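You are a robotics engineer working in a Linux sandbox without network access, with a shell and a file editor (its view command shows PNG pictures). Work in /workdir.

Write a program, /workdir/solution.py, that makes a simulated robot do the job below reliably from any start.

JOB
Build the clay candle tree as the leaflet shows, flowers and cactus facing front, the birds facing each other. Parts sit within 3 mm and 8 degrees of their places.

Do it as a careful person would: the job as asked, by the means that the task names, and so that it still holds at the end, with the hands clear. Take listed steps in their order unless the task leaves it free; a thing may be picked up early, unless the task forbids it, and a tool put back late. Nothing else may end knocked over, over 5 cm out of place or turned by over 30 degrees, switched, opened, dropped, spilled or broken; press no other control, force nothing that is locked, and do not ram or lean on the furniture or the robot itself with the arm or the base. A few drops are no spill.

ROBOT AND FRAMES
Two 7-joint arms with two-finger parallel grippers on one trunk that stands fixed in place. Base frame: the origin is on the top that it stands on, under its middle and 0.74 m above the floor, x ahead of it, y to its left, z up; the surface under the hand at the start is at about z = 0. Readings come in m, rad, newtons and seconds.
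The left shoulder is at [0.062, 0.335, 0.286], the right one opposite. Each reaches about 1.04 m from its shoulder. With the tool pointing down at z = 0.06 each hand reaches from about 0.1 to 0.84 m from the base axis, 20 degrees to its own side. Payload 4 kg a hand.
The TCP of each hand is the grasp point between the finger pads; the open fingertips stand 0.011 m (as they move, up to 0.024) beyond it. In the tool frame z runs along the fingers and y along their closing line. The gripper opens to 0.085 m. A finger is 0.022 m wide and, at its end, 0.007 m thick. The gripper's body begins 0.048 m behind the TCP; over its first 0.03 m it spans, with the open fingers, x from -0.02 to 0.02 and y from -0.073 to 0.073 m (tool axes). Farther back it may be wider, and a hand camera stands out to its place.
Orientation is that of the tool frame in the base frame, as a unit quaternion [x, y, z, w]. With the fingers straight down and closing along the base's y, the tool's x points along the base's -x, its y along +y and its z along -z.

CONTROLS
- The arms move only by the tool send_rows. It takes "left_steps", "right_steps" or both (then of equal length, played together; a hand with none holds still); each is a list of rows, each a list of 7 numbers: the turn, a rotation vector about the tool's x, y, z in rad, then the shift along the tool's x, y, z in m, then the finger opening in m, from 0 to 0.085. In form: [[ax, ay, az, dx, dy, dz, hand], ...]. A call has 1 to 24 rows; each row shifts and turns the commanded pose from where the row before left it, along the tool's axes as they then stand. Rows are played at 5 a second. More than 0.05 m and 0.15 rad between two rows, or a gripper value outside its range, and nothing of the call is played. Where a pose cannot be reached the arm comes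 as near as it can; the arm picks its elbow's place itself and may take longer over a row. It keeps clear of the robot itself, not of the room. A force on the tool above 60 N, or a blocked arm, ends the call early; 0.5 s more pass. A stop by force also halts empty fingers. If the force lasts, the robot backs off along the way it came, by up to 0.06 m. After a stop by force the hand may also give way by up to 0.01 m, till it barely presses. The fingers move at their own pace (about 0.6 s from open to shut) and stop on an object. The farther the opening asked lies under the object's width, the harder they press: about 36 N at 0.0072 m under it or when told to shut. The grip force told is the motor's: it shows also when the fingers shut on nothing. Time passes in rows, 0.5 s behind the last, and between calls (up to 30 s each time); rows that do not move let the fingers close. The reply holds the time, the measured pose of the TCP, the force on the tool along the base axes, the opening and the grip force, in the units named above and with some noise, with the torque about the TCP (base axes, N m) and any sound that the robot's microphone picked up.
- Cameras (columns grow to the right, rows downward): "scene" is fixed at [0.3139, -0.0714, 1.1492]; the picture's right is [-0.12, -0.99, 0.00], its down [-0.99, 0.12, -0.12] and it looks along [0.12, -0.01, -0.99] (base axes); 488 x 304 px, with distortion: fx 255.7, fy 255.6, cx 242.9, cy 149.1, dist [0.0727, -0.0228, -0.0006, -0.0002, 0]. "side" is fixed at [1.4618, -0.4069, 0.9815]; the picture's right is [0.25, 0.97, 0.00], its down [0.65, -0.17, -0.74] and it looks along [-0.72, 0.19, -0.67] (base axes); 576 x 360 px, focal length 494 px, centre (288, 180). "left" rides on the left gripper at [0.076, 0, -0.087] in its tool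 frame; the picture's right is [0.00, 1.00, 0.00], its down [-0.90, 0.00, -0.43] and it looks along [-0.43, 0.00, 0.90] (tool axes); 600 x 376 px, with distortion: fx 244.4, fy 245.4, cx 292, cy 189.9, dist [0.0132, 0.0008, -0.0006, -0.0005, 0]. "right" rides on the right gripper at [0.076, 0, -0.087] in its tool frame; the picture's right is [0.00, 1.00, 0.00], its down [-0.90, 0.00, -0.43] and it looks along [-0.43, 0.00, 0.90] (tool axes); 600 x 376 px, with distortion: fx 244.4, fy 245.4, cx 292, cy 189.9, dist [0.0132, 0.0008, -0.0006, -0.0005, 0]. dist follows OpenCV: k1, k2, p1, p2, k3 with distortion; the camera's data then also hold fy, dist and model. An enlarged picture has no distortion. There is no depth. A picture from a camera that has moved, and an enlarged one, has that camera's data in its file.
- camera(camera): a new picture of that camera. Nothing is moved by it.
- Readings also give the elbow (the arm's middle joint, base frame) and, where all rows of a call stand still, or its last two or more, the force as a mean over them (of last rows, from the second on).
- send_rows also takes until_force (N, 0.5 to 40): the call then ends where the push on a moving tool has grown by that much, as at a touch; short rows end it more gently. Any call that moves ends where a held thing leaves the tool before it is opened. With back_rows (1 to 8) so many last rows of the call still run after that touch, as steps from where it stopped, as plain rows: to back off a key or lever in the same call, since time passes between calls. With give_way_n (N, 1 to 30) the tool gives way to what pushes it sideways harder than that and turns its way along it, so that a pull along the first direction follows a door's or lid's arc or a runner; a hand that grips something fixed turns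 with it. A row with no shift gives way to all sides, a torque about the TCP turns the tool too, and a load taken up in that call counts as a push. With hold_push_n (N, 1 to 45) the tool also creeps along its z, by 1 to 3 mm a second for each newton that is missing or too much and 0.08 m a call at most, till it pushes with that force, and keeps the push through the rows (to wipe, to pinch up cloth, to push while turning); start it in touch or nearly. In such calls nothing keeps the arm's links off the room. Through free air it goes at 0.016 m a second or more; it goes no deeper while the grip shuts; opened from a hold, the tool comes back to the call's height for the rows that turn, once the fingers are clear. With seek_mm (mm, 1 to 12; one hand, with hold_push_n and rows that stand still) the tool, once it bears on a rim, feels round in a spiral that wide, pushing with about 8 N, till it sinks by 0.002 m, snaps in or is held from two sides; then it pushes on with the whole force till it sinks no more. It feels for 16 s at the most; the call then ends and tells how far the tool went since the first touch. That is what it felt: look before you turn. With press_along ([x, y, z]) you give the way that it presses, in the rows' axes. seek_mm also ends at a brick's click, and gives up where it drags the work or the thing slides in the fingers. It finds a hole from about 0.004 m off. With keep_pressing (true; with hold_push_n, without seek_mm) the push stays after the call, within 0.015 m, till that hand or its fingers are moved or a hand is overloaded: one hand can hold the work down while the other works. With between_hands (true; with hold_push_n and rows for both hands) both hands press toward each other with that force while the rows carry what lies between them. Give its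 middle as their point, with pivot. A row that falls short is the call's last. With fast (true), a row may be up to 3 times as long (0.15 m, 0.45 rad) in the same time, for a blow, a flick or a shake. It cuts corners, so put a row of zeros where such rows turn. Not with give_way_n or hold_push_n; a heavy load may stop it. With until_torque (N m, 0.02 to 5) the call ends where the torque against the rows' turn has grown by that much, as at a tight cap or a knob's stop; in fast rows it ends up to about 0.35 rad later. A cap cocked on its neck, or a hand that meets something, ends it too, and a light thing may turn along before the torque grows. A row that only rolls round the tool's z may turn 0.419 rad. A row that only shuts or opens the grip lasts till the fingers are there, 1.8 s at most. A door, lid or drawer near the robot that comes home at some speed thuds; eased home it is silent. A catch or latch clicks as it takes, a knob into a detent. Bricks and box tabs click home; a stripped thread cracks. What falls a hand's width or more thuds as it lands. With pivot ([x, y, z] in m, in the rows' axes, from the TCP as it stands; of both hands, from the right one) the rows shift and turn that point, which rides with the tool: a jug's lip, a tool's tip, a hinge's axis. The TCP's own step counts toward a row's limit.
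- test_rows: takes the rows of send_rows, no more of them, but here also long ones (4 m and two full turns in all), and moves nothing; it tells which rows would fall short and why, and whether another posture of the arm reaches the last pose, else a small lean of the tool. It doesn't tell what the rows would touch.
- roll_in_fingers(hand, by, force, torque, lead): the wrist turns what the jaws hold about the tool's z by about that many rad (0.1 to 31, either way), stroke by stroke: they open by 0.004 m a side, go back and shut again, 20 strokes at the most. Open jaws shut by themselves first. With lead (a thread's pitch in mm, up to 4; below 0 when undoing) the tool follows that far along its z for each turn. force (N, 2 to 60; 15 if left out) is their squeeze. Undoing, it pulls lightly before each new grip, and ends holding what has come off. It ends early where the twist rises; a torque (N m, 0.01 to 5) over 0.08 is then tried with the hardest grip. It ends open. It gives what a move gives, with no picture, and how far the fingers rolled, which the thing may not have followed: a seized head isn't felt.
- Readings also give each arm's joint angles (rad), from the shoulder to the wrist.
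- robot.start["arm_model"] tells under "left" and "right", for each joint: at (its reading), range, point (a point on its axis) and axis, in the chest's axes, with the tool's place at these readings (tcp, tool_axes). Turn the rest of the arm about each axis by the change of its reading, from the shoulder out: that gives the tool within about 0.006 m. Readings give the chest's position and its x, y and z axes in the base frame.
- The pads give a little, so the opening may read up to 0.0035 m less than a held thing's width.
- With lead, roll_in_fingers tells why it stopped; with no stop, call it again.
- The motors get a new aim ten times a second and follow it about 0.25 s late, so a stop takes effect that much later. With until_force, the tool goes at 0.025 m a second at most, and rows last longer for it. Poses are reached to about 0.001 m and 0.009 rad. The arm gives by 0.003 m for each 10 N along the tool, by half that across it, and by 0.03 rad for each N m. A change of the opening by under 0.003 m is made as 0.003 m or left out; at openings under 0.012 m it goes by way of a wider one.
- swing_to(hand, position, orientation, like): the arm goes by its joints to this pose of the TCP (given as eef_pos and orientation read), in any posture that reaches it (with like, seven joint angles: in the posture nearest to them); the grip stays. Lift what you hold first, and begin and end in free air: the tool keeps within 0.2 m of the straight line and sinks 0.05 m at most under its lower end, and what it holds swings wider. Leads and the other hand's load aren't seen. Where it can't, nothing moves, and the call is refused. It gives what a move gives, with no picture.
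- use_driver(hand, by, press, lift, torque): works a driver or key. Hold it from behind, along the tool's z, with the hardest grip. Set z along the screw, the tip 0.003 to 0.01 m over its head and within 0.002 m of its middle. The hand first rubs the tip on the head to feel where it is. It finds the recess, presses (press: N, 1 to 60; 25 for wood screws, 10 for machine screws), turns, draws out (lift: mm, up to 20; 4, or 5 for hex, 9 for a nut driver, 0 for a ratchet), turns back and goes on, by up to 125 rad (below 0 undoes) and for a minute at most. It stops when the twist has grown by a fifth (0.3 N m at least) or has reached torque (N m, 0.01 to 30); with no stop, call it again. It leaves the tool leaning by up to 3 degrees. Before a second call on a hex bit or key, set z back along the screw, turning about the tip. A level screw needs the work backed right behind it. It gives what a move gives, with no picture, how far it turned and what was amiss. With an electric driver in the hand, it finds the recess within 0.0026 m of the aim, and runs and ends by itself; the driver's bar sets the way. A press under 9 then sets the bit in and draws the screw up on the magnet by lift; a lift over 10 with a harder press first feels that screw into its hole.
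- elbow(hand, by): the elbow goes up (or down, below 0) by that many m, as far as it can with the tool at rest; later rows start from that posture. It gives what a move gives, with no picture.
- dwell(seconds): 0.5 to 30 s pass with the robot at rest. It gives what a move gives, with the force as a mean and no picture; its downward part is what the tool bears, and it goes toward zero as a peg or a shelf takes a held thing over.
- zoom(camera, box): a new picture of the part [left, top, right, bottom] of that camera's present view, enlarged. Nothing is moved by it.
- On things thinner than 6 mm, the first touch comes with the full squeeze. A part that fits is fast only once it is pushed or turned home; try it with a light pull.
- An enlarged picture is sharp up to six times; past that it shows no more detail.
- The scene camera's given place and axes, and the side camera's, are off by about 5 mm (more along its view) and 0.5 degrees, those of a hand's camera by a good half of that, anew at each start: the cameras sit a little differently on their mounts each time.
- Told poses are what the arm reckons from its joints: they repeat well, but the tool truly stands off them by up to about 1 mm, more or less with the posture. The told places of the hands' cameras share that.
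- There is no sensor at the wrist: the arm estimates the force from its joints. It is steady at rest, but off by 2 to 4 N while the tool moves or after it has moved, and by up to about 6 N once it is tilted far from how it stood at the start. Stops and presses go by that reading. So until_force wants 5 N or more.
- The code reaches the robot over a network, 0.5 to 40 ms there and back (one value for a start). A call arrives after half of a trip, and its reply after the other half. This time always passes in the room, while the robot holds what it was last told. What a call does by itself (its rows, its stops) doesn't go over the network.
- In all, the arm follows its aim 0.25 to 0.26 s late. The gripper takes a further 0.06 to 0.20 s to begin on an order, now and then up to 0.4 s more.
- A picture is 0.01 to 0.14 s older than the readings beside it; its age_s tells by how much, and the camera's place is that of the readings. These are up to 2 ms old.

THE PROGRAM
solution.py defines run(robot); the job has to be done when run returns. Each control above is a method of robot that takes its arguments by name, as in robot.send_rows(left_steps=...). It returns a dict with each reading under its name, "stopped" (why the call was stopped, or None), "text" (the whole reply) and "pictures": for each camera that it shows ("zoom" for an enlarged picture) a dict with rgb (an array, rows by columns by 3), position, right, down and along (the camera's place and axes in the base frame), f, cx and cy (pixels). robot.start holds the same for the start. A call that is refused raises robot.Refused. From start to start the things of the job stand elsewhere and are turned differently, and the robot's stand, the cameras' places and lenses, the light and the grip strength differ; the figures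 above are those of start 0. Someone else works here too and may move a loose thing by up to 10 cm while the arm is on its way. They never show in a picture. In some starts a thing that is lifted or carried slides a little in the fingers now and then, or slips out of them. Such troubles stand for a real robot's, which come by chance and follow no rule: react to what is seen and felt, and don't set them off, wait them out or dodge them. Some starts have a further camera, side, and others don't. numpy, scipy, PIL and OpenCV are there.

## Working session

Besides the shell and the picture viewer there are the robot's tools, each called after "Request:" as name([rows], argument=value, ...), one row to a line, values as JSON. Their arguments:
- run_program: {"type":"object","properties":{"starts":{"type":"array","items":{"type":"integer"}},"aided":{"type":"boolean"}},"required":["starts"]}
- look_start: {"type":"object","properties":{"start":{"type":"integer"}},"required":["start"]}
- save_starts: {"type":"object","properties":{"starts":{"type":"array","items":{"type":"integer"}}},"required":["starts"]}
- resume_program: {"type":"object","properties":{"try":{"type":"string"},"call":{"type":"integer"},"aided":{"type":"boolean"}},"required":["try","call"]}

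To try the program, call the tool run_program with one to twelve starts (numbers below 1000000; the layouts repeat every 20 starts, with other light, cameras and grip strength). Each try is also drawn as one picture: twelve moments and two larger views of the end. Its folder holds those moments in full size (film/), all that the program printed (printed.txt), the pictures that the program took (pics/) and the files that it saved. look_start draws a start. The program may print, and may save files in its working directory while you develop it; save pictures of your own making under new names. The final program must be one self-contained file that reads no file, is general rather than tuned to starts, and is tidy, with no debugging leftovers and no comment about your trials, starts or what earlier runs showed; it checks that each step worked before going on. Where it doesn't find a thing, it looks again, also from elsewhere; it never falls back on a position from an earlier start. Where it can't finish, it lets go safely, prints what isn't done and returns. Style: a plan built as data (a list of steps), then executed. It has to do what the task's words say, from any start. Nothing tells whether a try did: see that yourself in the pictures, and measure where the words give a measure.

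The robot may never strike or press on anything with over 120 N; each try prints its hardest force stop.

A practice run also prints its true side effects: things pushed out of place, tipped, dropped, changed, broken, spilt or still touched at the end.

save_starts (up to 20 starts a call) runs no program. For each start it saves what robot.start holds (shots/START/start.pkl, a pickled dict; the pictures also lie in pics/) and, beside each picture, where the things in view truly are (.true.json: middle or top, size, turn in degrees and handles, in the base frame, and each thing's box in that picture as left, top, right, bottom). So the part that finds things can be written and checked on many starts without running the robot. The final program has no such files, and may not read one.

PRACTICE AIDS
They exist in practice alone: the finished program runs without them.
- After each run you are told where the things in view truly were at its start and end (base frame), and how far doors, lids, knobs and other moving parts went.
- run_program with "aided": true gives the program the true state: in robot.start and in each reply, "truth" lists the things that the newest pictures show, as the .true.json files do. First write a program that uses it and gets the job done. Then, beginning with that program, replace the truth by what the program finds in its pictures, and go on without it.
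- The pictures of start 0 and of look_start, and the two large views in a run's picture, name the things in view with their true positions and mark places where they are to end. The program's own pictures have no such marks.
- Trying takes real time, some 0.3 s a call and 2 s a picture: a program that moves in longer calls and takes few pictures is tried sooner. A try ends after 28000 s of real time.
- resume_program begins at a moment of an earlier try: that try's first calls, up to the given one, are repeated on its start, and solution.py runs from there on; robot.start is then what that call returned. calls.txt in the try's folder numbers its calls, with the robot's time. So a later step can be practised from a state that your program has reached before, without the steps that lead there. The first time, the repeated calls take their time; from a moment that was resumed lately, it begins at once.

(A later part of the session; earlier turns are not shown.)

```bash
cd /workdir; cat src/00_head.py src/10_solids.py src/20_kit.py
```

```text
"""Builds the clay candle tree of the leaflet with two arms, guided by the hand cameras.

The parts are modelled as unions of simple solids. They are found by colour, measured by
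fitting their outlines to enlarged pictures, and moved along paths that are checked against
everything known to stand on the table. Lengths are in metres, unless they say mm.
"""
import copy
import functools
import itertools
from collections import Counter, namedtuple

import cv2
import numpy as np
from scipy.spatial import cKDTree
from scipy.spatial.transform import Rotation

MM = 1e-3
DEG = np.pi / 180
UP = np.array([0.0, 0.0, 1.0])
UPRIGHT = 0.55  # a part that leans less than this stands, or comes to stand


# ---------------------------------------------------------------- poses (4 x 4 matrices)

def pose(position=(0, 0, 0), turn=(0, 0, 0)):
    """A pose from a position and a rotation vector or matrix."""
    result = np.eye(4)
    turn = np.asarray(turn, float)
    result[:3, :3] = turn if turn.ndim == 2 else cv2.Rodrigues(turn)[0]
    result[:3, 3] = position
    return result


def yawed(angle):
    return pose(turn=(0, 0, angle))


def inverse(frame):
    return pose(-frame[:3, :3].T @ frame[:3, 3], frame[:3, :3].T)


def apply(frame, points):
    return np.asarray(points) @ frame[:3, :3].T + frame[:3, 3]


def shifted(frame, shift):
    return pose(shift) @ frame


def raised(frame, height):
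    return shifted(frame, UP * height)


def turn_vector(matrix):
    return Rotation.from_matrix(matrix[..., :3, :3]).as_rotvec()


def gap_between(one, other):
    """Distance and angle between two poses."""
    change = inverse(one) @ other
    return np.linalg.norm(change[:3, 3]), np.linalg.norm(turn_vector(change))


def blend(one, other, share):
    turn = turn_vector(inverse(one) @ other) * share
    return shifted(one @ pose(turn=turn), (other[:3, 3] - one[:3, 3]) * share)


def yaw_of(frame):
    return np.arctan2(frame[1, 0], frame[0, 0])


def flattened(frame):
    return pose(frame[:3, 3] * (1, 1, 0), UP * yaw_of(frame))


def lean_of(frame):
    return np.arccos(np.clip(frame[2, 2], -1, 1))


def unit(vectors):
    return vectors / (np.linalg.norm(vectors, axis=-1, keepdims=True) + 1e-12)


def frame_about(axis):
    """A rotation matrix whose third column is the given direction."""
    axis = unit(np.asarray(axis, float))
    side = unit(np.cross([0, 1, 0] if abs(axis[1]) < 0.9 else [1, 0, 0], axis))
    return np.stack([side, np.cross(axis, side), axis], 1)


def wrap(angle, period=2 * np.pi):
    return (angle + period / 2) % period - period / 2


def grid(*axes):
    return np.stack(np.meshgrid(*axes, indexing="ij"), -1).reshape(-1, len(axes))


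# ---------------------------------------------------------------- solids (given in mm)

BLUE, GREEN, YELLOW, ORANGE, RED, PINK, WHITE, BLACK, SHADE, LIGHT, UNKNOWN = range(11)
Solid = namedtuple("Solid", "form colour centre axes taper")
CUBE = grid([-1, 1], [-1, 1], [-1, 1])


def ball(colour, centre, radii, slope=0):
    """An ellipsoid whose x axis rises by slope degrees."""
    axes = pose(turn=(0, -slope * DEG, 0))[:3, :3] * radii
    return [Solid("ball", colour, np.array(centre) * MM, axes * MM, 0)]


def box(colour, centre, halves, slope=0):
    return [ball(colour, centre, halves, slope)[0]._replace(form="box")]


def cone(colour, start, end, radius, end_radius):
    half = np.subtract(end, start) / 2
    mean = (radius + end_radius) / 2
    axes = frame_about(half) * (mean, mean, np.linalg.norm(half))
    return [Solid("cone", colour, (start + half) * MM, axes * MM, end_radius / mean - 1)]


def lathe(colour, profile, at=(0, 0, 0)):
    """A turned shape from (height, radius) pairs."""
    return [solid for (z0, r0), (z1, r1) in zip(profile, profile[1:]) if z1 > z0
            for solid in cone(colour, at + UP * z0, at + UP * z1, r0, r1)]


def turned(solids, frame):
    return [s._replace(centre=apply(frame, s.centre), axes=frame[:3, :3] @ s.axes) for s in solids]


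def both_ways(solids):
    """The solids together with their copy turned half round."""
    return solids + turned(solids, yawed(np.pi))


def first_hit(solid, origin, x, y, z):
    """Where rays (x, y, z) from origin, all in the solid's unit frame, enter it; else inf."""
    ox, oy, oz = origin
    if solid.form == "box":
        planes = [((-1 - o) / d, (1 - o) / d) for o, d in zip(origin, (x, y, z))]
        near = np.max([np.minimum(*pair) for pair in planes], 0)
        return np.where(near < np.min([np.maximum(*pair) for pair in planes], 0), near, np.inf)
    if solid.form == "ball":
        a, b = x * x + y * y + z * z, ox * x + oy * y + oz * z
        entry = (-b - np.sqrt(b * b - a * (origin @ origin - 1))) / a
        return np.where(entry > 0, entry, np.inf)
    radius, growth = 1 + solid.taper * oz, solid.taper * z
    a, b = x * x + y * y - growth * growth, ox * x + oy * y - radius * growth
    wall = (-b - np.sqrt(b * b - a * (ox * ox + oy * oy - radius * radius))) / a
    wall = np.where(np.abs(oz + wall * z) <= 1, wall, np.inf)
    cap = (np.sign(oz) - oz) / z
    on_cap = np.hypot(ox + cap * x, oy + cap * y) <= 1 + solid.taper * np.sign(oz)
    return np.minimum(wall, np.where(on_cap, cap, np.inf))


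def surface_points(solids, spacing):
    """Points all over the solids' surfaces, about spacing apart."""
    clouds = []
    for solid in solids:
        reach = np.linalg.norm(solid.axes, axis=0) * (1 + abs(solid.taper))
        points = grid(*[np.linspace(-1, 1, int(3 * r / spacing) + 2) for r in reach])
        points = points[np.abs(points).max(1) > 0.999]
        if solid.form == "ball":
            points = unit(points)
        elif solid.form == "cone":
            flat = points[:, :2]
            size = np.abs(flat).max(1) * (1 + solid.taper * points[:, 2])
            points[:, :2] = unit(flat) * size[:, None]
        clouds.append(points @ solid.axes.T + solid.centre)
    cloud = np.concatenate(clouds)
    return cloud[np.unique(np.round(cloud / spacing), axis=0, return_index=True)[1]]



# ---------------------------------------------------------------- the kit (mm)

PIN_HEIGHT, HUB_HEIGHT, TALL_BEAD_HEIGHT, SHORT_BEAD_HEIGHT = 13, 26, 42, 22
DISC_TOP, TRUNK_TOP, STACK_TOP, ROD_TOP = 23, 76, 192, 205
CUP_TOP, CUP_FLOOR = 36, 22
FRONT_PIN, SIDE_PIN = (0, -61, DISC_TOP), (43.1, -43.1, DISC_TOP)
INNER_SEAT, MIDDLE_SEAT, OUTER_SEAT, BIRD_SEAT = (56, 0, 21), (102, 0, 27), (152, 0, 44), (74, 0, 36)


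def left(place):
    return (-place[0], *place[1:])


def pin(at):
    return lathe(BLACK, [(0, 2.5), (9.6, 2.5), (PIN_HEIGHT, 1.2)], at)


def collar(colour):
    return lathe(colour, [(0, 9), (0.6, 9.85), (13, 9.85), (17.2, 9.2)])


def hub(colour, height):
    body = lathe(colour, [(0, 15), (3.2, 18.8), (height - 3.2, 18.8), (height, 15)])
    return body + box(SHADE, (0, 0, height / 2), (4.35, 4.35, height / 2 + 0.02))


def hole_corners(height):
    return [corner for half in (3.2, 3.7, 4.1) for corner in grid([-half, half], [-half, half], [height])]


def foot():
    return (lathe(BLUE, [(0, 78.5), (3, 82.7), (12.6, 84.1), (DISC_TOP, 79.6)])
            + lathe(WHITE, [(DISC_TOP, 34), (36.5, 23), (60, 18), (TRUNK_TOP, 21)])
            + box(BLACK, (0, 0, 131), (4, 4, 56.5)) + box(BLACK, (0, 0, 189.5), (3.1, 3.1, 2.3))
            + pin((0, 0, STACK_TOP)) + pin(FRONT_PIN) + pin(SIDE_PIN) + pin(left(SIDE_PIN)))


def bough(*seats):
    branch, joint = [], (12, 0, 10)
    for x, _, top in seats:
        knee = (x, 0, top - 13)
        branch += cone(WHITE, joint, knee, 8.5, 8.5) + ball(WHITE, knee, 8.5)
        branch += lathe(GREEN, [(-5, 10.8), (-0.5, 10.9), (0, 10.4)], (x, 0, top)) + pin((x, 0, top))
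        joint = knee
    return hub(WHITE, HUB_HEIGHT) + both_ways(branch)


def flower(colour):
    petal, head = ball(colour, (11.6, 0, 0), (6.2, 3.9, 4.6)), ball(WHITE, (0, 0, 0), (6.8, 6.1, 6.8))
    for angle in np.arange(22.5, 360, 45):
        head += turned(petal, pose(turn=(0, angle * DEG, 0)))
    return collar(GREEN) + turned(head, pose(UP * 32 * MM))


def cactus():
    branch = ball(GREEN, (11, 0, 48), (10.3, 3.8, 7.3), 60) + ball(PINK, (16.7, 0, 58.3), 3.2)
    return collar(ORANGE) + ball(GREEN, (0, 0, 30), (11.7, 4.8, 15.8)) + both_ways(branch)


def pineapple():
    return (collar(GREEN) + ball(ORANGE, (0, 0, 29.2), (12.4, 12.4, 14.1))
            + lathe(GREEN, [(40, 3.1), (50, 7.8), (53.7, 2.5)]))


def bird():
    wings = [ball(WHITE, (-2, y, 26), (10.4, 2.3, 5.4), -9.5)[0] for y in (-8.6, 8.6)]
    return (collar(ORANGE) + ball(BLUE, (0, 0, 25), (17.6, 9.3, 9.5), 12) + wings
            + ball(BLUE, (13, 0, 37.9), 7.2) + cone(YELLOW, (20, 0, 38), (26.3, 0, 38), 2.5, 0.2)
            + ball(PINK, (-20, 0, 32), (11.7, 7, 2.8), -41))


def cup():
    return (lathe(YELLOW, [(0, 9), (0.6, 9.85), (14, 9.85), (20, 20.9), (23, 21)])
            + lathe(YELLOW, [(21, 13.5), (CUP_TOP, 14.4)])
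            + lathe(SHADE, [(CUP_TOP - 1, 10.2), (CUP_TOP + 0.02, 10.7)]))


def candle():
    return (lathe(RED, [(0, 7.2), (3, 8.75), (56, 8.85), (59.8, 4.2)])
            + lathe(WHITE, [(59.8, 0.6), (65, 0.6)]))


# The pads close on `width` and reach down to `low`, along one of `directions` (degrees).
Grip = namedtuple("Grip", "low width directions")
ALL_ROUND, ACROSS, LENGTHWISE = range(0, 360, 15), (90, 270), (0, 180)
NEARLY_ACROSS = (75, 90, 105, 255, 270, 285)
ROUGHLY_ACROSS = NEARLY_ACROSS + (60, 120, 240, 300)

# On a fallen part the pads close on `width` at `place`, with their middles nearer to its top by `shift`,
# at one of `angles` to the way that it fell (degrees).
Waist = namedtuple("Waist", "place width shift angles", defaults=[0, ACROSS])


def tipped(points, heading, lean):
    """The pose of a part that lies on the table, fallen by `lean` toward `heading` (degrees)."""
    turn = pose(turn=(0, lean * DEG, 0)) @ yawed(-heading * DEG)
    return raised(turn, -apply(turn, points)[:, 2].min())


class Kind:
    """A sort of part, which looks the same in `symmetry` turns (0: in all).

    It is spotted by patches of `colour` at `marks`; where its outline is round, dark `keys` show
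    its turn. It is built in with the first of its `grips`; a second gets it out of a tight spot.
    It can fall over in the ways of `falls`, and is then taken at one of its `waists`.
    From a lean of `steady` it still rocks back upright.
    """

    def __init__(self, name, solids, symmetry, colour, marks, grips=(), waists=(), falls=(), keys=()):
        self.name, self.solids, self.symmetry, self.colour = name, solids, symmetry, colour
        self.marks, self.keys = np.array(marks) * MM, np.array(keys) * MM
        self.grips, self.waists = grips, waists
        self.points = surface_points(solids, 2.5 * MM)
        self.height, self.has_front = self.points[:, 2].max(), symmetry in (1, 2)
        self.falls = [tipped(self.points, *fall) for fall in falls]
        sole = self.points[self.points[:, 2] < 0.1 * MM]
        self.steady = min(np.arctan2(sole[:, 0].max(), self.points[:, 2].mean()), UPRIGHT) / 2

    def nearest_alike(self, frame, wanted):
        """Of the poses that cannot be told from `frame`, the one nearest to `wanted`."""
        turn = yaw_of(inverse(frame) @ wanted)
        return frame @ yawed(turn - (wrap(turn, 2 * np.pi / self.symmetry) if self.symmetry else 0))


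def bough_kind(name, seats, waists, leans):
    return Kind(name, bough(*seats), 2, GREEN, [*map(left, seats), *seats],
                [Grip(5, 38, ROUGHLY_ACROSS)], waists, [(90, lean) for lean in leans])


def bead_kind(name, colour, height, low):
    return Kind(name, hub(colour, height), 4, colour, [(0, 0, height / 2)],
                [Grip(low, 38, ALL_ROUND)], [Waist((0, 0, height / 2 + 6), 38)], [(90, 90)],
                hole_corners(height))


def flower_kind(name, colour):
    return Kind(name, flower(colour), 2, colour, [(0, 0, 34)],
                [Grip(2.5, 20, NEARLY_ACROSS), Grip(18, 34, LENGTHWISE)],
                [Waist((0, 0, 32), 34, -5), Waist((0, 0, 12), 20, 8), COLLAR], [(90, 99), (0, 78)])


COLLAR = Waist((0, 0, 12), 20, -7)
FOOT = Kind("foot", foot(), 1, BLUE, [(0, 0, 18)],
            keys=[at + UP * z for at in (FRONT_PIN, SIDE_PIN, left(SIDE_PIN)) for z in (2, 6, 10)])
LONG_BOUGH = bough_kind("long bough", [INNER_SEAT, MIDDLE_SEAT, OUTER_SEAT],
                        [Waist((0, 0, 24), 37, 9.5)], (90, 114))
SHORT_BOUGH = bough_kind("short bough", [BIRD_SEAT],
                         [Waist((x, 0, 34), 22, 9) for x in (-74, 74)]
                         + [Waist((x, 0, 15), 18, 0, LENGTHWISE) for x in (-36, 36)], (90, 127.5))
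TALL_BEAD = bead_kind("tall bead", PINK, TALL_BEAD_HEIGHT, 18)
SHORT_BEAD = bead_kind("short bead", GREEN, SHORT_BEAD_HEIGHT, 3)
YELLOW_FLOWER = flower_kind("yellow flower", YELLOW)
PINK_FLOWER = flower_kind("pink flower", PINK)
CACTUS = Kind("cactus", cactus(), 2, GREEN, [(0, 0, 40)],
              [Grip(2.5, 20, NEARLY_ACROSS), Grip(37, 39, LENGTHWISE)],
              [Waist((0, 0, 30), 23, -5), COLLAR], [(90, 100)])
PINEAPPLE = Kind("pineapple", pineapple(), 0, ORANGE, [(0, 0, 29)],
                 [Grip(16, 25, ALL_ROUND)], [Waist((0, 0, 29), 25)], [(90, 85)])
BIRD = Kind("bird", bird(), 1, BLUE, [(5, 0, 29)],
            [Grip(2.5, 20, ACROSS), Grip(24, 55, LENGTHWISE)],
            [Waist((0, 0, 38), 55, -2), COLLAR], [(86, 93), (274, 93)])
CUP = Kind("cup", cup(), 0, YELLOW, [(0, 0, 24)],
           [Grip(25, 28, ALL_ROUND)], [Waist((0, 0, 21.5), 42)], [(90, 60), (90, 117), (90, 180)])
CANDLE = Kind("candle", candle(), 0, RED, [(0, 0, 30)],
              [Grip(28, 18, ALL_ROUND)], [Waist((0, 0, 34), 18)], [(90, 90)])
BOUGHS = (LONG_BOUGH, SHORT_BOUGH)


# ---------------------------------------------------------------- the plan

# A part of `kind` goes on the earlier part `base`, at `place` (mm) and `turn` (degrees) in that
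# part's frame, sliding down by `depth` (mm). The foot's front is its -y.
Step = namedtuple("Step", "name kind base place turn depth")


def on_pin(name, kind, base, place, turn=0):
    return Step(name, kind, base, place, turn, PIN_HEIGHT)


def on_rod(name, kind, height):
    return Step(name, kind, "foot", (0, 0, height), 0, ROD_TOP - height)


def in_cup(name, base):
    return Step(name, CANDLE, base, (0, 0, CUP_FLOOR), 0, CUP_TOP - CUP_FLOOR)


PLAN = [
    on_pin("cactus", CACTUS, "foot", FRONT_PIN),
    on_pin("left pineapple", PINEAPPLE, "foot", left(SIDE_PIN)),
    on_pin("right pineapple", PINEAPPLE, "foot", SIDE_PIN),
    on_rod("long bough", LONG_BOUGH, TRUNK_TOP),
    on_pin("left yellow flower", YELLOW_FLOWER, "long bough", left(INNER_SEAT)),
    on_pin("right yellow flower", YELLOW_FLOWER, "long bough", INNER_SEAT),
    on_pin("left pink flower", PINK_FLOWER, "long bough", left(MIDDLE_SEAT)),
    on_pin("right pink flower", PINK_FLOWER, "long bough", MIDDLE_SEAT),
    on_rod("tall bead", TALL_BEAD, TRUNK_TOP + HUB_HEIGHT),
    on_rod("short bough", SHORT_BOUGH, TRUNK_TOP + HUB_HEIGHT + TALL_BEAD_HEIGHT),
    on_rod("short bead", SHORT_BEAD, STACK_TOP - SHORT_BEAD_HEIGHT),
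    on_pin("left bird", BIRD, "short bough", left(BIRD_SEAT)),
    on_pin("right bird", BIRD, "short bough", BIRD_SEAT, 180),
    on_rod("top cup", CUP, STACK_TOP),
    on_pin("left cup", CUP, "long bough", left(OUTER_SEAT)),
    on_pin("right cup", CUP, "long bough", OUTER_SEAT),
    in_cup("top candle", "top cup"),
    in_cup("left candle", "left cup"),
    in_cup("right candle", "right cup"),
]
KIT = Counter([FOOT] + [step.kind for step in PLAN])


# ---------------------------------------------------------------- the robot and the fixtures (mm)

def fingertip(opening):
    """How far the fingertips stand beyond the TCP; they swing on links 57.5 mm long."""
    return np.sqrt(57.5 ** 2 - (opening / 2 - 5.7) ** 2) - 33


def pad_corners(opening):
    return grid([-11, 11], [-opening / 2, opening / 2], [fingertip(opening)]) * MM


def pads(opening, colour):
    return both_ways(box(colour, (0, opening / 2 + 3.75, fingertip(opening) - 18.75), (11, 3.75, 18.75)))


def hand_solids(opening):
    """The gripper and its camera in the tool frame, beginning with the two pads."""
    inside, tip = opening / 2, fingertip(opening)
    finger = (box(UNKNOWN, (0, inside + 10, tip - 26), (8, 4, 19.5))
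              + box(UNKNOWN, (0, inside + 10, tip - 46), (19, 8, 8))
              + box(UNKNOWN, (0, inside + 19, tip - 51), (14, 13, 7)))
    for x in (-13, 0, 13):
        knuckle = (x * 0.5, 59 + opening / 17, -69 - opening / 4.3)
        finger += (cone(UNKNOWN, (x, inside + 7, tip - 46), (x, 13, -78), 6, 6)
                   + cone(UNKNOWN, (x * 0.5, inside + 26, tip - 51), knuckle, 7, 7)
                   + ball(UNKNOWN, knuckle, 7) + cone(UNKNOWN, knuckle, (0, 30, -85), 7, 7))
    return (pads(opening, UNKNOWN) + both_ways(finger) + box(UNKNOWN, (0, 0, -76), (18, 41, 28))
            + lathe(UNKNOWN, [(-250, 42), (-140, 40), (-98, 38)])
            + box(UNKNOWN, (-42, 0, -103), (14, 20, 21)) + box(UNKNOWN, (81, 0, -99), (19, 16, 18))
            + box(UNKNOWN, (55, 0, -114), (22, 14, 10)) + box(UNKNOWN, (50, 0, -155), (26, 46, 16)))


@functools.cache
def hand_points(opening, spacing):
    return surface_points(hand_solids(opening), spacing * MM)


OPENING_PLAY, LEAST_WIDTH, LOOSE_HEIGHT = 13, 8 * MM, 68 * MM
MAST = (lathe(UNKNOWN, [(0, 53), (35, 53), (45, 46), (90, 36)]) + box(UNKNOWN, (-23, 0, 96), (96, 27, 9))
        + lathe(UNKNOWN, [(85, 36), (120, 30)], (-85, 0, 0))
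        + cone(UNKNOWN, (-2, 0, 100), (-165, 0, 720), 22, 25) + ball(UNKNOWN, (-140, 0, 810), 110))
TABLE_SIZE = np.array([1295, 725]) * MM
LEAFLET_SIZE, LEAFLET_SLOPE = np.array([421, 302]), 61.5 * DEG
LEAFLET_FACE = pose(turn=(LEAFLET_SLOPE, 0, 0))
LEAFLET = (turned(box(UNKNOWN, (0, 153, -4), (218, 160, 11)), LEAFLET_FACE)
           + box(UNKNOWN, (0, 145, 100), (200, 40, 100)))
```

```bash
cd /workdir; cat src/30_view.py src/40_measure.py
```

```text
# ---------------------------------------------------------------- pictures

class View:
    """A pinhole picture; frame holds the camera's right, down and along axes and its place.

    `grey` is how the table top comes out in it, and `robot` the robot's solids at the time.
    """

    def __init__(self, frame, focal, centre, size, rgb=None, grey=None, robot=()):
        self.frame, self.focal, self.centre = frame, focal, np.array(centre, float)
        self.size, self.rgb, self.grey, self.robot = np.array(size), rgb, grey, list(robot)

    @property
    def eye(self):
        return self.frame[:3, 3]

    @classmethod
    def of(cls, picture, grey=None, robot=()):
        rgb, focal = np.ascontiguousarray(picture["rgb"]), picture["f"]
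        centre = picture["cx"], picture["cy"]
        if picture.get("dist") is not None:
            lens = np.array([[focal, 0, centre[0]], [0, picture.get("fy", focal), centre[1]], UP])
            ideal = np.array([[focal, 0, centre[0]], [0, focal, centre[1]], UP])
            rgb = cv2.undistort(rgb, lens, np.array(picture["dist"], float), None, ideal)
        return cls(told_frame(picture), focal, centre, rgb.shape[1::-1], rgb.astype(np.float32), grey, robot)

    def local(self, points):
        return (points - self.eye) @ self.frame[:3, :3]

    def project(self, points):
        local = self.local(points)
        return local[..., :2] / np.maximum(local[..., 2:], 1e-3) * self.focal + self.centre

    def rays(self, pixels):
        """Directions through pixels, scaled to unit depth."""
        flat = (pixels - self.centre) / self.focal
        return flat @ self.frame[:3, :2].T + self.frame[:3, 2]

    def on_level(self, pixels, height):
        rays = self.rays(pixels)
        return self.eye + rays * (height - self.eye[2]) / np.minimum(rays[..., 2:], -1e-3)

    def shows(self, pixels, margin=0):
        return ((pixels > margin) & (pixels < self.size - margin)).all(-1)

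    def sample(self, pixels, image=None):
        """Colours, or the values of another image, at a two-dimensional array of pixels."""
        return cv2.remap(self.rgb if image is None else image, (pixels - 0.5).astype(np.float32), None,
                         cv2.INTER_LINEAR, borderMode=cv2.BORDER_REPLICATE)

    def look_up(self, image, points):
        """The values of an image of this view's size where it shows the points."""
        x, y = np.moveaxis(np.clip(self.project(points), 0, self.size - 1).astype(int), -1, 0)
        return image[y, x]

    def blank(self):
        """The picture's border, and what is left empty once its distortion is taken out."""
        empty = np.pad(~self.rgb.any(2), 1, constant_values=True).astype(np.uint8)
        return cv2.dilate(empty, np.ones((5, 5)))[1:-1, 1:-1] > 0

    def moved(self, mount):
        return View(self.frame @ mount, self.focal, self.centre, self.size, self.rgb, self.grey, self.robot)

    def window(self, points, pixels, whole=False):
        """A slightly rolled virtual view of about so many pixels around the points.

        It is cut to the picture unless `whole` is asked for, and None if they are out of sight.
        """
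        seen = self.project(points)
        low, high = np.maximum(seen.min(0) - 3, 0), np.minimum(seen.max(0) + 3, self.size)
        if (high - low < 4).any() or (whole and self.local(points)[:, 2].min() < 0.02):
            return None
        if whole:
            low, high = seen.min(0) - 3, seen.max(0) + 3
        roll = yawed(0.2)
        corners = (grid(*zip(low, high)) - self.centre) @ roll[:2, :2]
        scale = min(1.5, np.sqrt(pixels / np.prod(np.ptp(corners, axis=0))))
        size = np.ceil(np.ptp(corners, axis=0) * scale).astype(int)
        return View(self.frame @ roll, self.focal * scale, -corners.min(0) * scale, size)


def told_frame(picture):
    axes = np.stack([picture["right"], picture["down"], picture["along"]], 1)
    return pose(picture["position"], Rotation.from_matrix(axes).as_matrix())


def pixel_grid(view):
    return np.dstack(np.meshgrid(*map(np.arange, view.size))) + 0.5


def corners_of(solids):
    _, _, centres, axes, tapers = map(np.array, zip(*solids))
    cubes = CUBE * (1 + np.abs(tapers)[:, None, None] * (1, 1, 0))
    return (centres[:, None] + cubes @ axes.transpose(0, 2, 1)).reshape(-1, 3)


def render(view, solids):
    """The depth and the number of the nearest solid (or -1) at each pixel."""
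    width, height = view.size
    depth, which = np.full((height, width), np.inf), np.full((height, width), -1)
    xs, ys = ((np.arange(n) + 0.5 - c) / view.focal for n, c in zip(view.size, view.centre))
    corners = corners_of(solids).reshape(-1, 8, 3)
    pixels, ahead = view.project(corners), view.local(corners)[..., 2].max(1) > 0
    lows = np.clip(pixels.min(1), 0, view.size).astype(int)
    highs = np.clip(pixels.max(1) + 1, 0, view.size).astype(int)
    for number in np.flatnonzero((highs > lows).all(1) & ahead):
        solid, (x0, y0), (x1, y1) = solids[number], lows[number], highs[number]
        shrink = np.linalg.inv(solid.axes)
        rays = [a * xs[x0:x1] + (b * ys[y0:y1, None] + c)
                for a, b, c in shrink @ view.frame[:3, :3]]
        with np.errstate(invalid="ignore", divide="ignore"):
            hit = first_hit(solid, shrink @ (view.eye - solid.centre), *rays)
        patch = np.s_[y0:y1, x0:x1]
        nearer = (hit > 0) & (hit < depth[patch])
        depth[patch][nearer], which[patch][nearer] = hit[nearer], number
    return depth, which


def covered(view, solids, above=-np.inf):
    """The pixels that the solids cover or nearly cover, where they are higher than `above`."""
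    small = View(view.frame, view.focal / 2, view.centre / 2, view.size // 2)
    depth, which = render(small, solids)
    heights = small.eye[2] + small.rays(pixel_grid(small))[..., 2] * np.minimum(depth, 9)
    size = 2 * int(0.012 * small.focal + 1) + 1
    mask = cv2.dilate(((which >= 0) & (heights > above)).astype(np.uint8), np.ones((size, size)))
    return cv2.resize(mask, tuple(view.size), interpolation=cv2.INTER_NEAREST) > 0


Outline = namedtuple("Outline", "points normals inner outer solid length")


def outline(view, solids, others=(), pixels=50000):
    """The visible colour edges of the solids, with the colours on their two sides."""
    window = view.window(corners_of(solids), pixels)
    if window is None:
        return None
    every = list(solids) + list(others) + view.robot
    depth, which = render(window, every)
    colours = np.array([solid.colour for solid in every] + [UNKNOWN])[which]
    own = (which >= 0) & (which < len(solids))
    regions = np.where(own, colours, np.where(colours == UNKNOWN, UNKNOWN, colours + 16))
    padded = np.pad(regions, 1, mode="edge"), np.pad(depth, 1, mode="edge")
    found = []
    for dx, dy in ((1, 0), (-1, 0), (0, 1), (0, -1)):
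        region, beyond = (np.roll(a, (-dy, -dx), (0, 1))[1:-1, 1:-1] for a in padded)
        mirrored = (region == UNKNOWN) & (beyond < depth + 0.04)  # the pads reflect what they hold
        rows, columns = np.nonzero(own & (region % 16 != colours) & (depth < beyond) & ~mirrored)
        found.append(np.stack([columns + 0.5 + dx / 2, rows + 0.5 + dy / 2, columns, rows,
                               region[rows, columns] % 16], 1))
    found = np.concatenate(found)
    columns, rows, outer = found[:, 2:].astype(int).T
    inner, normals = colours[rows, columns], np.zeros((len(found), 2))
    for colour in np.unique(inner):
        soft = cv2.GaussianBlur((regions == colour).astype(np.float32), (0, 0), 1.3)
        mine = inner == colour
        normals[mine] = -np.stack([g[rows[mine], columns[mine]] for g in np.gradient(soft)[::-1]], 1)
    points = window.eye + window.rays(found[:, :2]) * depth[rows, columns, None]
    keep = (np.linalg.norm(normals, axis=1) > 0.12) & view.shows(view.project(points), 4)
    keep &= ~((inner == WHITE) & (outer == UNKNOWN))
    if keep.sum() < 8:
        return None
    length = keep.sum() * view.focal / window.focal
    keep = np.flatnonzero(keep)[::keep.sum() // 700 + 1]
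    normals = unit(normals[keep]) @ window.frame[:3, :2].T @ view.frame[:3, :2]
    return Outline(points[keep], normals, inner[keep], outer[keep], which[rows, columns][keep], length)


HUES = {BLUE: (222, 22), GREEN: (138, 36), YELLOW: (46, 13), ORANGE: (17, 11), RED: (0, 10),
        PINK: (328, 18)}


def ramp(values, low, high):
    return np.clip((values - low) / (high - low), 0, 1)


def colour_shares(rgb, grey, shadows=False):
    """How much each pixel looks like each colour; grey is how the table top comes out.

    With `shadows`, the hues count in dark places too, and what is all but black may be any colour.
    """
    hue, strength, value = np.moveaxis(cv2.cvtColor((rgb / grey).astype(np.float32),
                                                    cv2.COLOR_RGB2HSV), -1, 0)
    vivid = ramp(strength, 0.22, 0.42) * ramp(value * strength, 0.05, 0.12)
    shares = np.zeros(hue.shape + (UNKNOWN + 1,), np.float32)
    tinted = ramp(strength, 0.15, 0.35) * ramp(value * strength, 0.02, 0.05) if shadows else vivid
    for colour, (middle, width) in HUES.items():
        shares[..., colour] = tinted * ramp(np.abs(wrap(hue - middle, 360)), width + 5, width - 3)
    if shadows:
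        shares[..., :WHITE] = np.maximum(shares[..., :WHITE], 0.7 * ramp(value, 0.25, 0.12)[..., None])
    shares[..., BLACK] = (1 - vivid) * ramp(value, 0.7, 0.4)
    shares[..., WHITE] = (1 - vivid) * ramp(value, 0.4, 0.7)
    shares[..., SHADE] = np.clip(1 - value / 1.5, 0, 1)
    shares[..., LIGHT] = (1 - vivid) * ramp(value, 0.95, 1.2)
    return shares


def find_edges(view, edges, pixels, reach, band):
    """How far along its normal each expected edge lies in the picture, and how plain it is.

    An edge is a sharp change with the right colours in bands on its two sides (all in pixels).
    """
    steps = np.arange(-2 * (reach + band) - 2, 2 * (reach + band) + 3) / 2
    rgb = view.sample(pixels[:, None] + steps[:, None] * edges.normals[:, None])
    rows = np.arange(len(pixels))
    beside_black = (edges.inner == BLACK) | (edges.outer == BLACK)
    shares = np.where(beside_black[:, None, None], colour_shares(rgb, view.grey),
                      colour_shares(rgb, view.grey, shadows=True))
    inside = shares[rows, :, edges.inner] - shares[rows, :, edges.outer]
    brightness = np.log(rgb.sum(2) + 30)
    inside = np.where((edges.inner == SHADE)[:, None], -2 * brightness, inside)
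    inside = np.where((edges.outer == SHADE)[:, None], 2 * brightness, inside)
    fall = np.float32([[1] * 2 * band + [0] + [-1] * 2 * band]) / (2 * band)
    contrast = np.clip(cv2.filter2D(inside.astype(np.float32), -1, fall), 0, 1)
    tone = np.sqrt(rgb / view.grey)
    sharpness = np.linalg.norm(np.roll(tone, 2, 1) - np.roll(tone, -2, 1), axis=2)
    nearness = (np.abs(steps) <= reach) * (1 - 0.35 * (steps / reach) ** 2)
    best = (contrast * sharpness / (sharpness + 0.3) * nearness).argmax(1)
    change = np.linalg.norm(np.roll(rgb, 1, 1) - np.roll(rgb, -1, 1), axis=2)
    around = np.clip(best[:, None] + np.arange(-4, 5), 1, len(steps) - 2)
    change = change[rows[:, None], around]
    peak = np.maximum(change - 0.6 * change.max(1, keepdims=True), 0) + 1e-6
    plain = ramp(contrast[rows, best], 0.1, 0.45) * ramp(sharpness[rows, best], 0.04, 0.14)
    return (peak * steps[around]).sum(1) / peak.sum(1), plain


# ---------------------------------------------------------------- measuring

def freedom(frame, shifts, turns):
    """Rows of (shift, turn) in the base frame: likely errors (mm, degrees) along frame's axes."""
    rows = np.diag(np.r_[np.multiply(shifts, MM), np.multiply(turns, DEG)])
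    return (rows @ np.kron(np.eye(2), frame[:3, :3].T))[rows.any(1)]


def nudged(frame, twist):
    return pose(frame[:3, 3] + twist[:3], pose(turn=twist[3:])[:3, :3] @ frame[:3, :3])


FIXED = np.zeros((0, 6))
SLIDE_COST = 0.015
Fit = namedtuple("Fit", "pose agreement length mount mount_free")


def refine(views, solids, guess, free, others=(), reaches=(4, 2, 1), mount_free=FIXED):
    """Moves a part from `guess` till its outline lies on the edges in the views.

    `free` says how the part may be off, and `mount_free` how the camera may be. Edges are
    sought within each of `reaches` (mm) in turn. The result tells what share of the outline
    agrees with the pictures, the outline's length, and how the camera may still be off.
    """
    count = len(free)
    state = np.zeros(count + len(mount_free) + 1)

    def standing():
        mount = nudged(np.eye(4), state[count:-1] @ mount_free)
        return nudged(guess, state[:count] @ free), mount

    for reach in reaches:
        frame, mount = standing()
        drawn = [(view, outline(view.moved(mount), turned(solids, frame), others)) for view in views]
        drawn = [(view, edges, apply(inverse(frame), edges.points)) for view, edges in drawn if edges]
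        for _ in range(3):
            frame, mount = standing()
            normal, pull, agreeing = np.eye(len(state)), -state, np.full(2, (0, 1e-9))
            for view, edges, points in drawn:
                view, points = view.moved(mount), apply(frame, points)
                local = view.local(points)
                scale = view.focal / np.median(local[:, 2]) * MM
                span = max(2, int(reach * scale))
                offset, plain = find_edges(view, edges, view.project(points), span, int(2.5 + 0.4 * scale))
                slope = np.c_[edges.normals, -(edges.normals * local[:, :2]).sum(1) / local[:, 2]]
                slope *= view.focal / local[:, 2:]
                in_base = slope @ view.frame[:3, :3].T
                by_part = np.c_[in_base, np.cross(points - frame[:3, 3], in_base)] @ free.T
                by_mount = -np.c_[slope, np.cross(local, slope)] @ mount_free.T
                noise = np.hypot(0.5, 0.15 * scale)
                rows = np.c_[by_part, by_mount, np.full(len(points), noise)]
                offset = offset - state[-1] * noise
                weight = plain / (1 + (offset / (span / 3 + 0.3)) ** 2)
                weight *= min(edges.length / 15, 50) / len(points) / noise ** 2
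                normal += (rows * weight[:, None]).T @ rows
                pull += rows.T @ (weight * offset)
                close = (plain > 0.3) & (np.abs(offset) < np.hypot(1, 0.5 * scale))
                agreeing += np.multiply(edges.length, (close.mean(), 1))
            state += np.linalg.solve(normal, pull)
    frame, mount = standing()
    doubt = np.linalg.cholesky(np.linalg.inv(normal)[count:-1, count:-1])
    return Fit(frame, agreeing[0] / agreeing[1], agreeing[1], mount, doubt.T @ mount_free)


Match = namedtuple("Match", "score visible pose")


def likeness(view, shares, kind, frame, reach):
    """How well a part covers its colours in the picture, once slid by up to `reach` to suit.

    The UNKNOWN share marks the pixels that tell nothing.
    """
    solids = turned(kind.solids, frame)
    window = view.window(corners_of(solids), 900 + len(kind.points) // 2, whole=True)
    if window is None:
        return Match(0, 0, frame)
    colours = np.array([solid.colour for solid in solids] + [UNKNOWN])[render(window, solids)[1]]
    vivid, body = colours < WHITE, colours != UNKNOWN
    around = (cv2.dilate(body.astype(np.uint8), np.ones((7, 7))) > 0) & ~body
    if not vivid.any():
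        return Match(0, 0, frame)
    slides = grid(*[np.linspace(-reach, reach, 9)] * 2, [0])
    middle = apply(frame, kind.marks.mean(0))
    moves = view.project(middle + slides) - view.project(middle)

    def shares_at(mask, channel):
        pixels = view.project(window.eye + window.rays(np.argwhere(mask)[:, ::-1] + 0.5))
        x, y = np.clip(pixels + moves[:, None], 0, view.size - 1).astype(int).transpose(2, 0, 1)
        return shares[y, x, channel].sum(1)

    expected = vivid.sum() - shares_at(vivid, UNKNOWN)
    agreeing = shares_at(vivid, colours[vivid])
    spilt = sum(shares_at(around, colour) for colour in np.unique(colours[vivid]))
    scores = agreeing / (np.maximum(expected, 0.6 * vivid.sum()) + spilt)
    white = colours == WHITE
    if white.sum() > vivid.sum():
        intruding = shares_at(white, kind.colour) / vivid.sum()
        light = shares_at(white, LIGHT) / (white.sum() - shares_at(white, UNKNOWN) + 1)
        scores = scores * ramp(light, 0, 0.4) + 0.1 - 0.5 * intruding
    best = (scores - 0.2 * np.linalg.norm(slides, axis=1)).argmax()
    return Match(scores[best], expected[len(slides) // 2] / vivid.sum(), shifted(frame, slides[best]))


def patches(view, shares, colour):
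    """The middle pixels of the patches of a colour that are large enough to be part of a part."""
    _, _, sizes, middles = cv2.connectedComponentsWithStats((shares[..., colour] > 0.4).astype(np.uint8))
    middles = middles[1:] + 0.5
    depth = view.local(view.on_level(middles, 0.02))[:, 2]
    return middles[sizes[1:, cv2.CC_STAT_AREA] * (depth / view.focal) ** 2 > (6 * MM) ** 2]


def guesses(view, middles, kind, rest):
    """Poses of a part resting like `rest` that would put its marks on these patches."""
    marks = apply(rest, kind.marks)
    spots = np.array([view.on_level(middles, mark[2]) for mark in marks])

    def frame_for(turn, mark, spot):
        return shifted(yawed(turn) @ rest, spot - apply(yawed(turn), mark))

    if len(marks) == 1:
        count = 16 if kind is BIRD or 0.1 < lean_of(rest) < 3 else 8 if kind.symmetry == 2 else 1
        return [frame_for(turn * np.pi / 8, marks[0], spot) for spot in spots[0] for turn in range(count)]
    frames = []
    for one, other in itertools.combinations(range(len(marks)), 2):
        span = (marks[other] - marks[one]) @ (1, 1j, 0)
        spans = (spots[other] - spots[one][:, None]) @ (1, 1j, 0)
        for first, second in np.argwhere(np.abs(np.abs(spans) - abs(span)) < 0.01) if abs(span) > 0.14 else []:
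            frames.append(frame_for(np.angle(spans[first, second] / span), (marks[one] + marks[other]) / 2,
                                    (spots[one, first] + spots[other, second]) / 2))
    misses = [np.linalg.norm(spots - apply(frame, marks)[:, None], axis=2).min(1) for frame in frames]
    return [frames[number] for number in np.argsort([np.minimum(miss, 0.015).sum() for miss in misses])[:12]]


def keyed_turn(views, kind, frame):
    """Turns a part whose outline is round till its dark keys lie on dark spots of the views."""
    frames = [frame @ yawed(turn) for turn in np.arange(-np.pi, np.pi, 2 * DEG) / kind.symmetry]
    keys = np.array([apply(candidate, kind.keys) for candidate in frames])
    return frames[sum(view.sample(view.project(keys)).sum((1, 2)) for view in views).argmin()]


def grain_of(view, blur):
    """The direction of the edges in a picture, as doubled angles; of length 1 where they are plain."""
    tone = cv2.GaussianBlur(np.sqrt(view.rgb / view.grey).astype(np.float32), (0, 0), blur)
    down, right = np.gradient(tone * blur, axis=(0, 1))
    xx, yy, xy = ((a * b).sum(2) for a, b in ((right, right), (down, down), (right, down)))
    return np.dstack([xx - yy, 2 * xy]) / (xx + yy + 0.015 ** 2)[..., None]


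def slide_between(before, now, solids, centre, free):
    """How a part has moved before a hand's camera: the twist about `centre` that carries its
    edges in one view onto those in the other, and how alike they then are.

    The solids stand as in `before`, and `free` says how they may move.
    """
    now = View(before.frame, now.focal, now.centre, now.size, now.rgb, now.grey)
    depth, which = render(before, solids + before.robot)
    own = (which >= 0) & (which < len(solids))
    scale = before.focal / np.median(depth[own]) * MM
    rim = np.ones((int(scale) + 3,) * 2)
    depth = cv2.erode(np.where(own, depth, 9), rim)
    usable = (depth < 9) & ~before.blank() & (cv2.dilate(np.uint8(which >= len(solids)), rim) == 0)
    chance, best = np.random.default_rng(0), np.zeros((1, len(free)))
    middle, spread = best[0], 1.5 * np.eye(len(free))
    for blur in (0.8, 0.5, 0.3, 0.15):
        old, new = (grain_of(view, max(blur * scale, 1)) for view in (before, now))
        rows, columns = np.nonzero(usable & (np.linalg.norm(old, axis=2) > 0.6))
        rows, columns = (numbers[::len(rows) // 700 + 1] for numbers in (rows, columns))
        if len(rows) < 20:
            return np.zeros(6), 0
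        points = before.eye + before.rays(np.c_[columns, rows] + 0.5) * depth[rows, columns, None]
        for _ in range(4):
            states = np.r_[best[:3], 0 * best[:1], chance.multivariate_normal(middle, spread, 300)]
            twists = (states @ free)[:, None]
            moved = points + twists[..., :3] + np.cross(twists[..., 3:], points - centre)
            likeness = ((now.sample(now.project(moved), new) * old[rows, columns]).sum((1, 2))
                        / (old[rows, columns] ** 2).sum())
            order = np.argsort(SLIDE_COST * np.abs(states).sum(1) - likeness)[:25]
            best = states[order]
            middle, spread = best[:8].mean(0), 1.3 * np.cov(best.T) + 1e-3 * np.eye(len(free))
    return best[0] @ free, likeness[order[0]]
```

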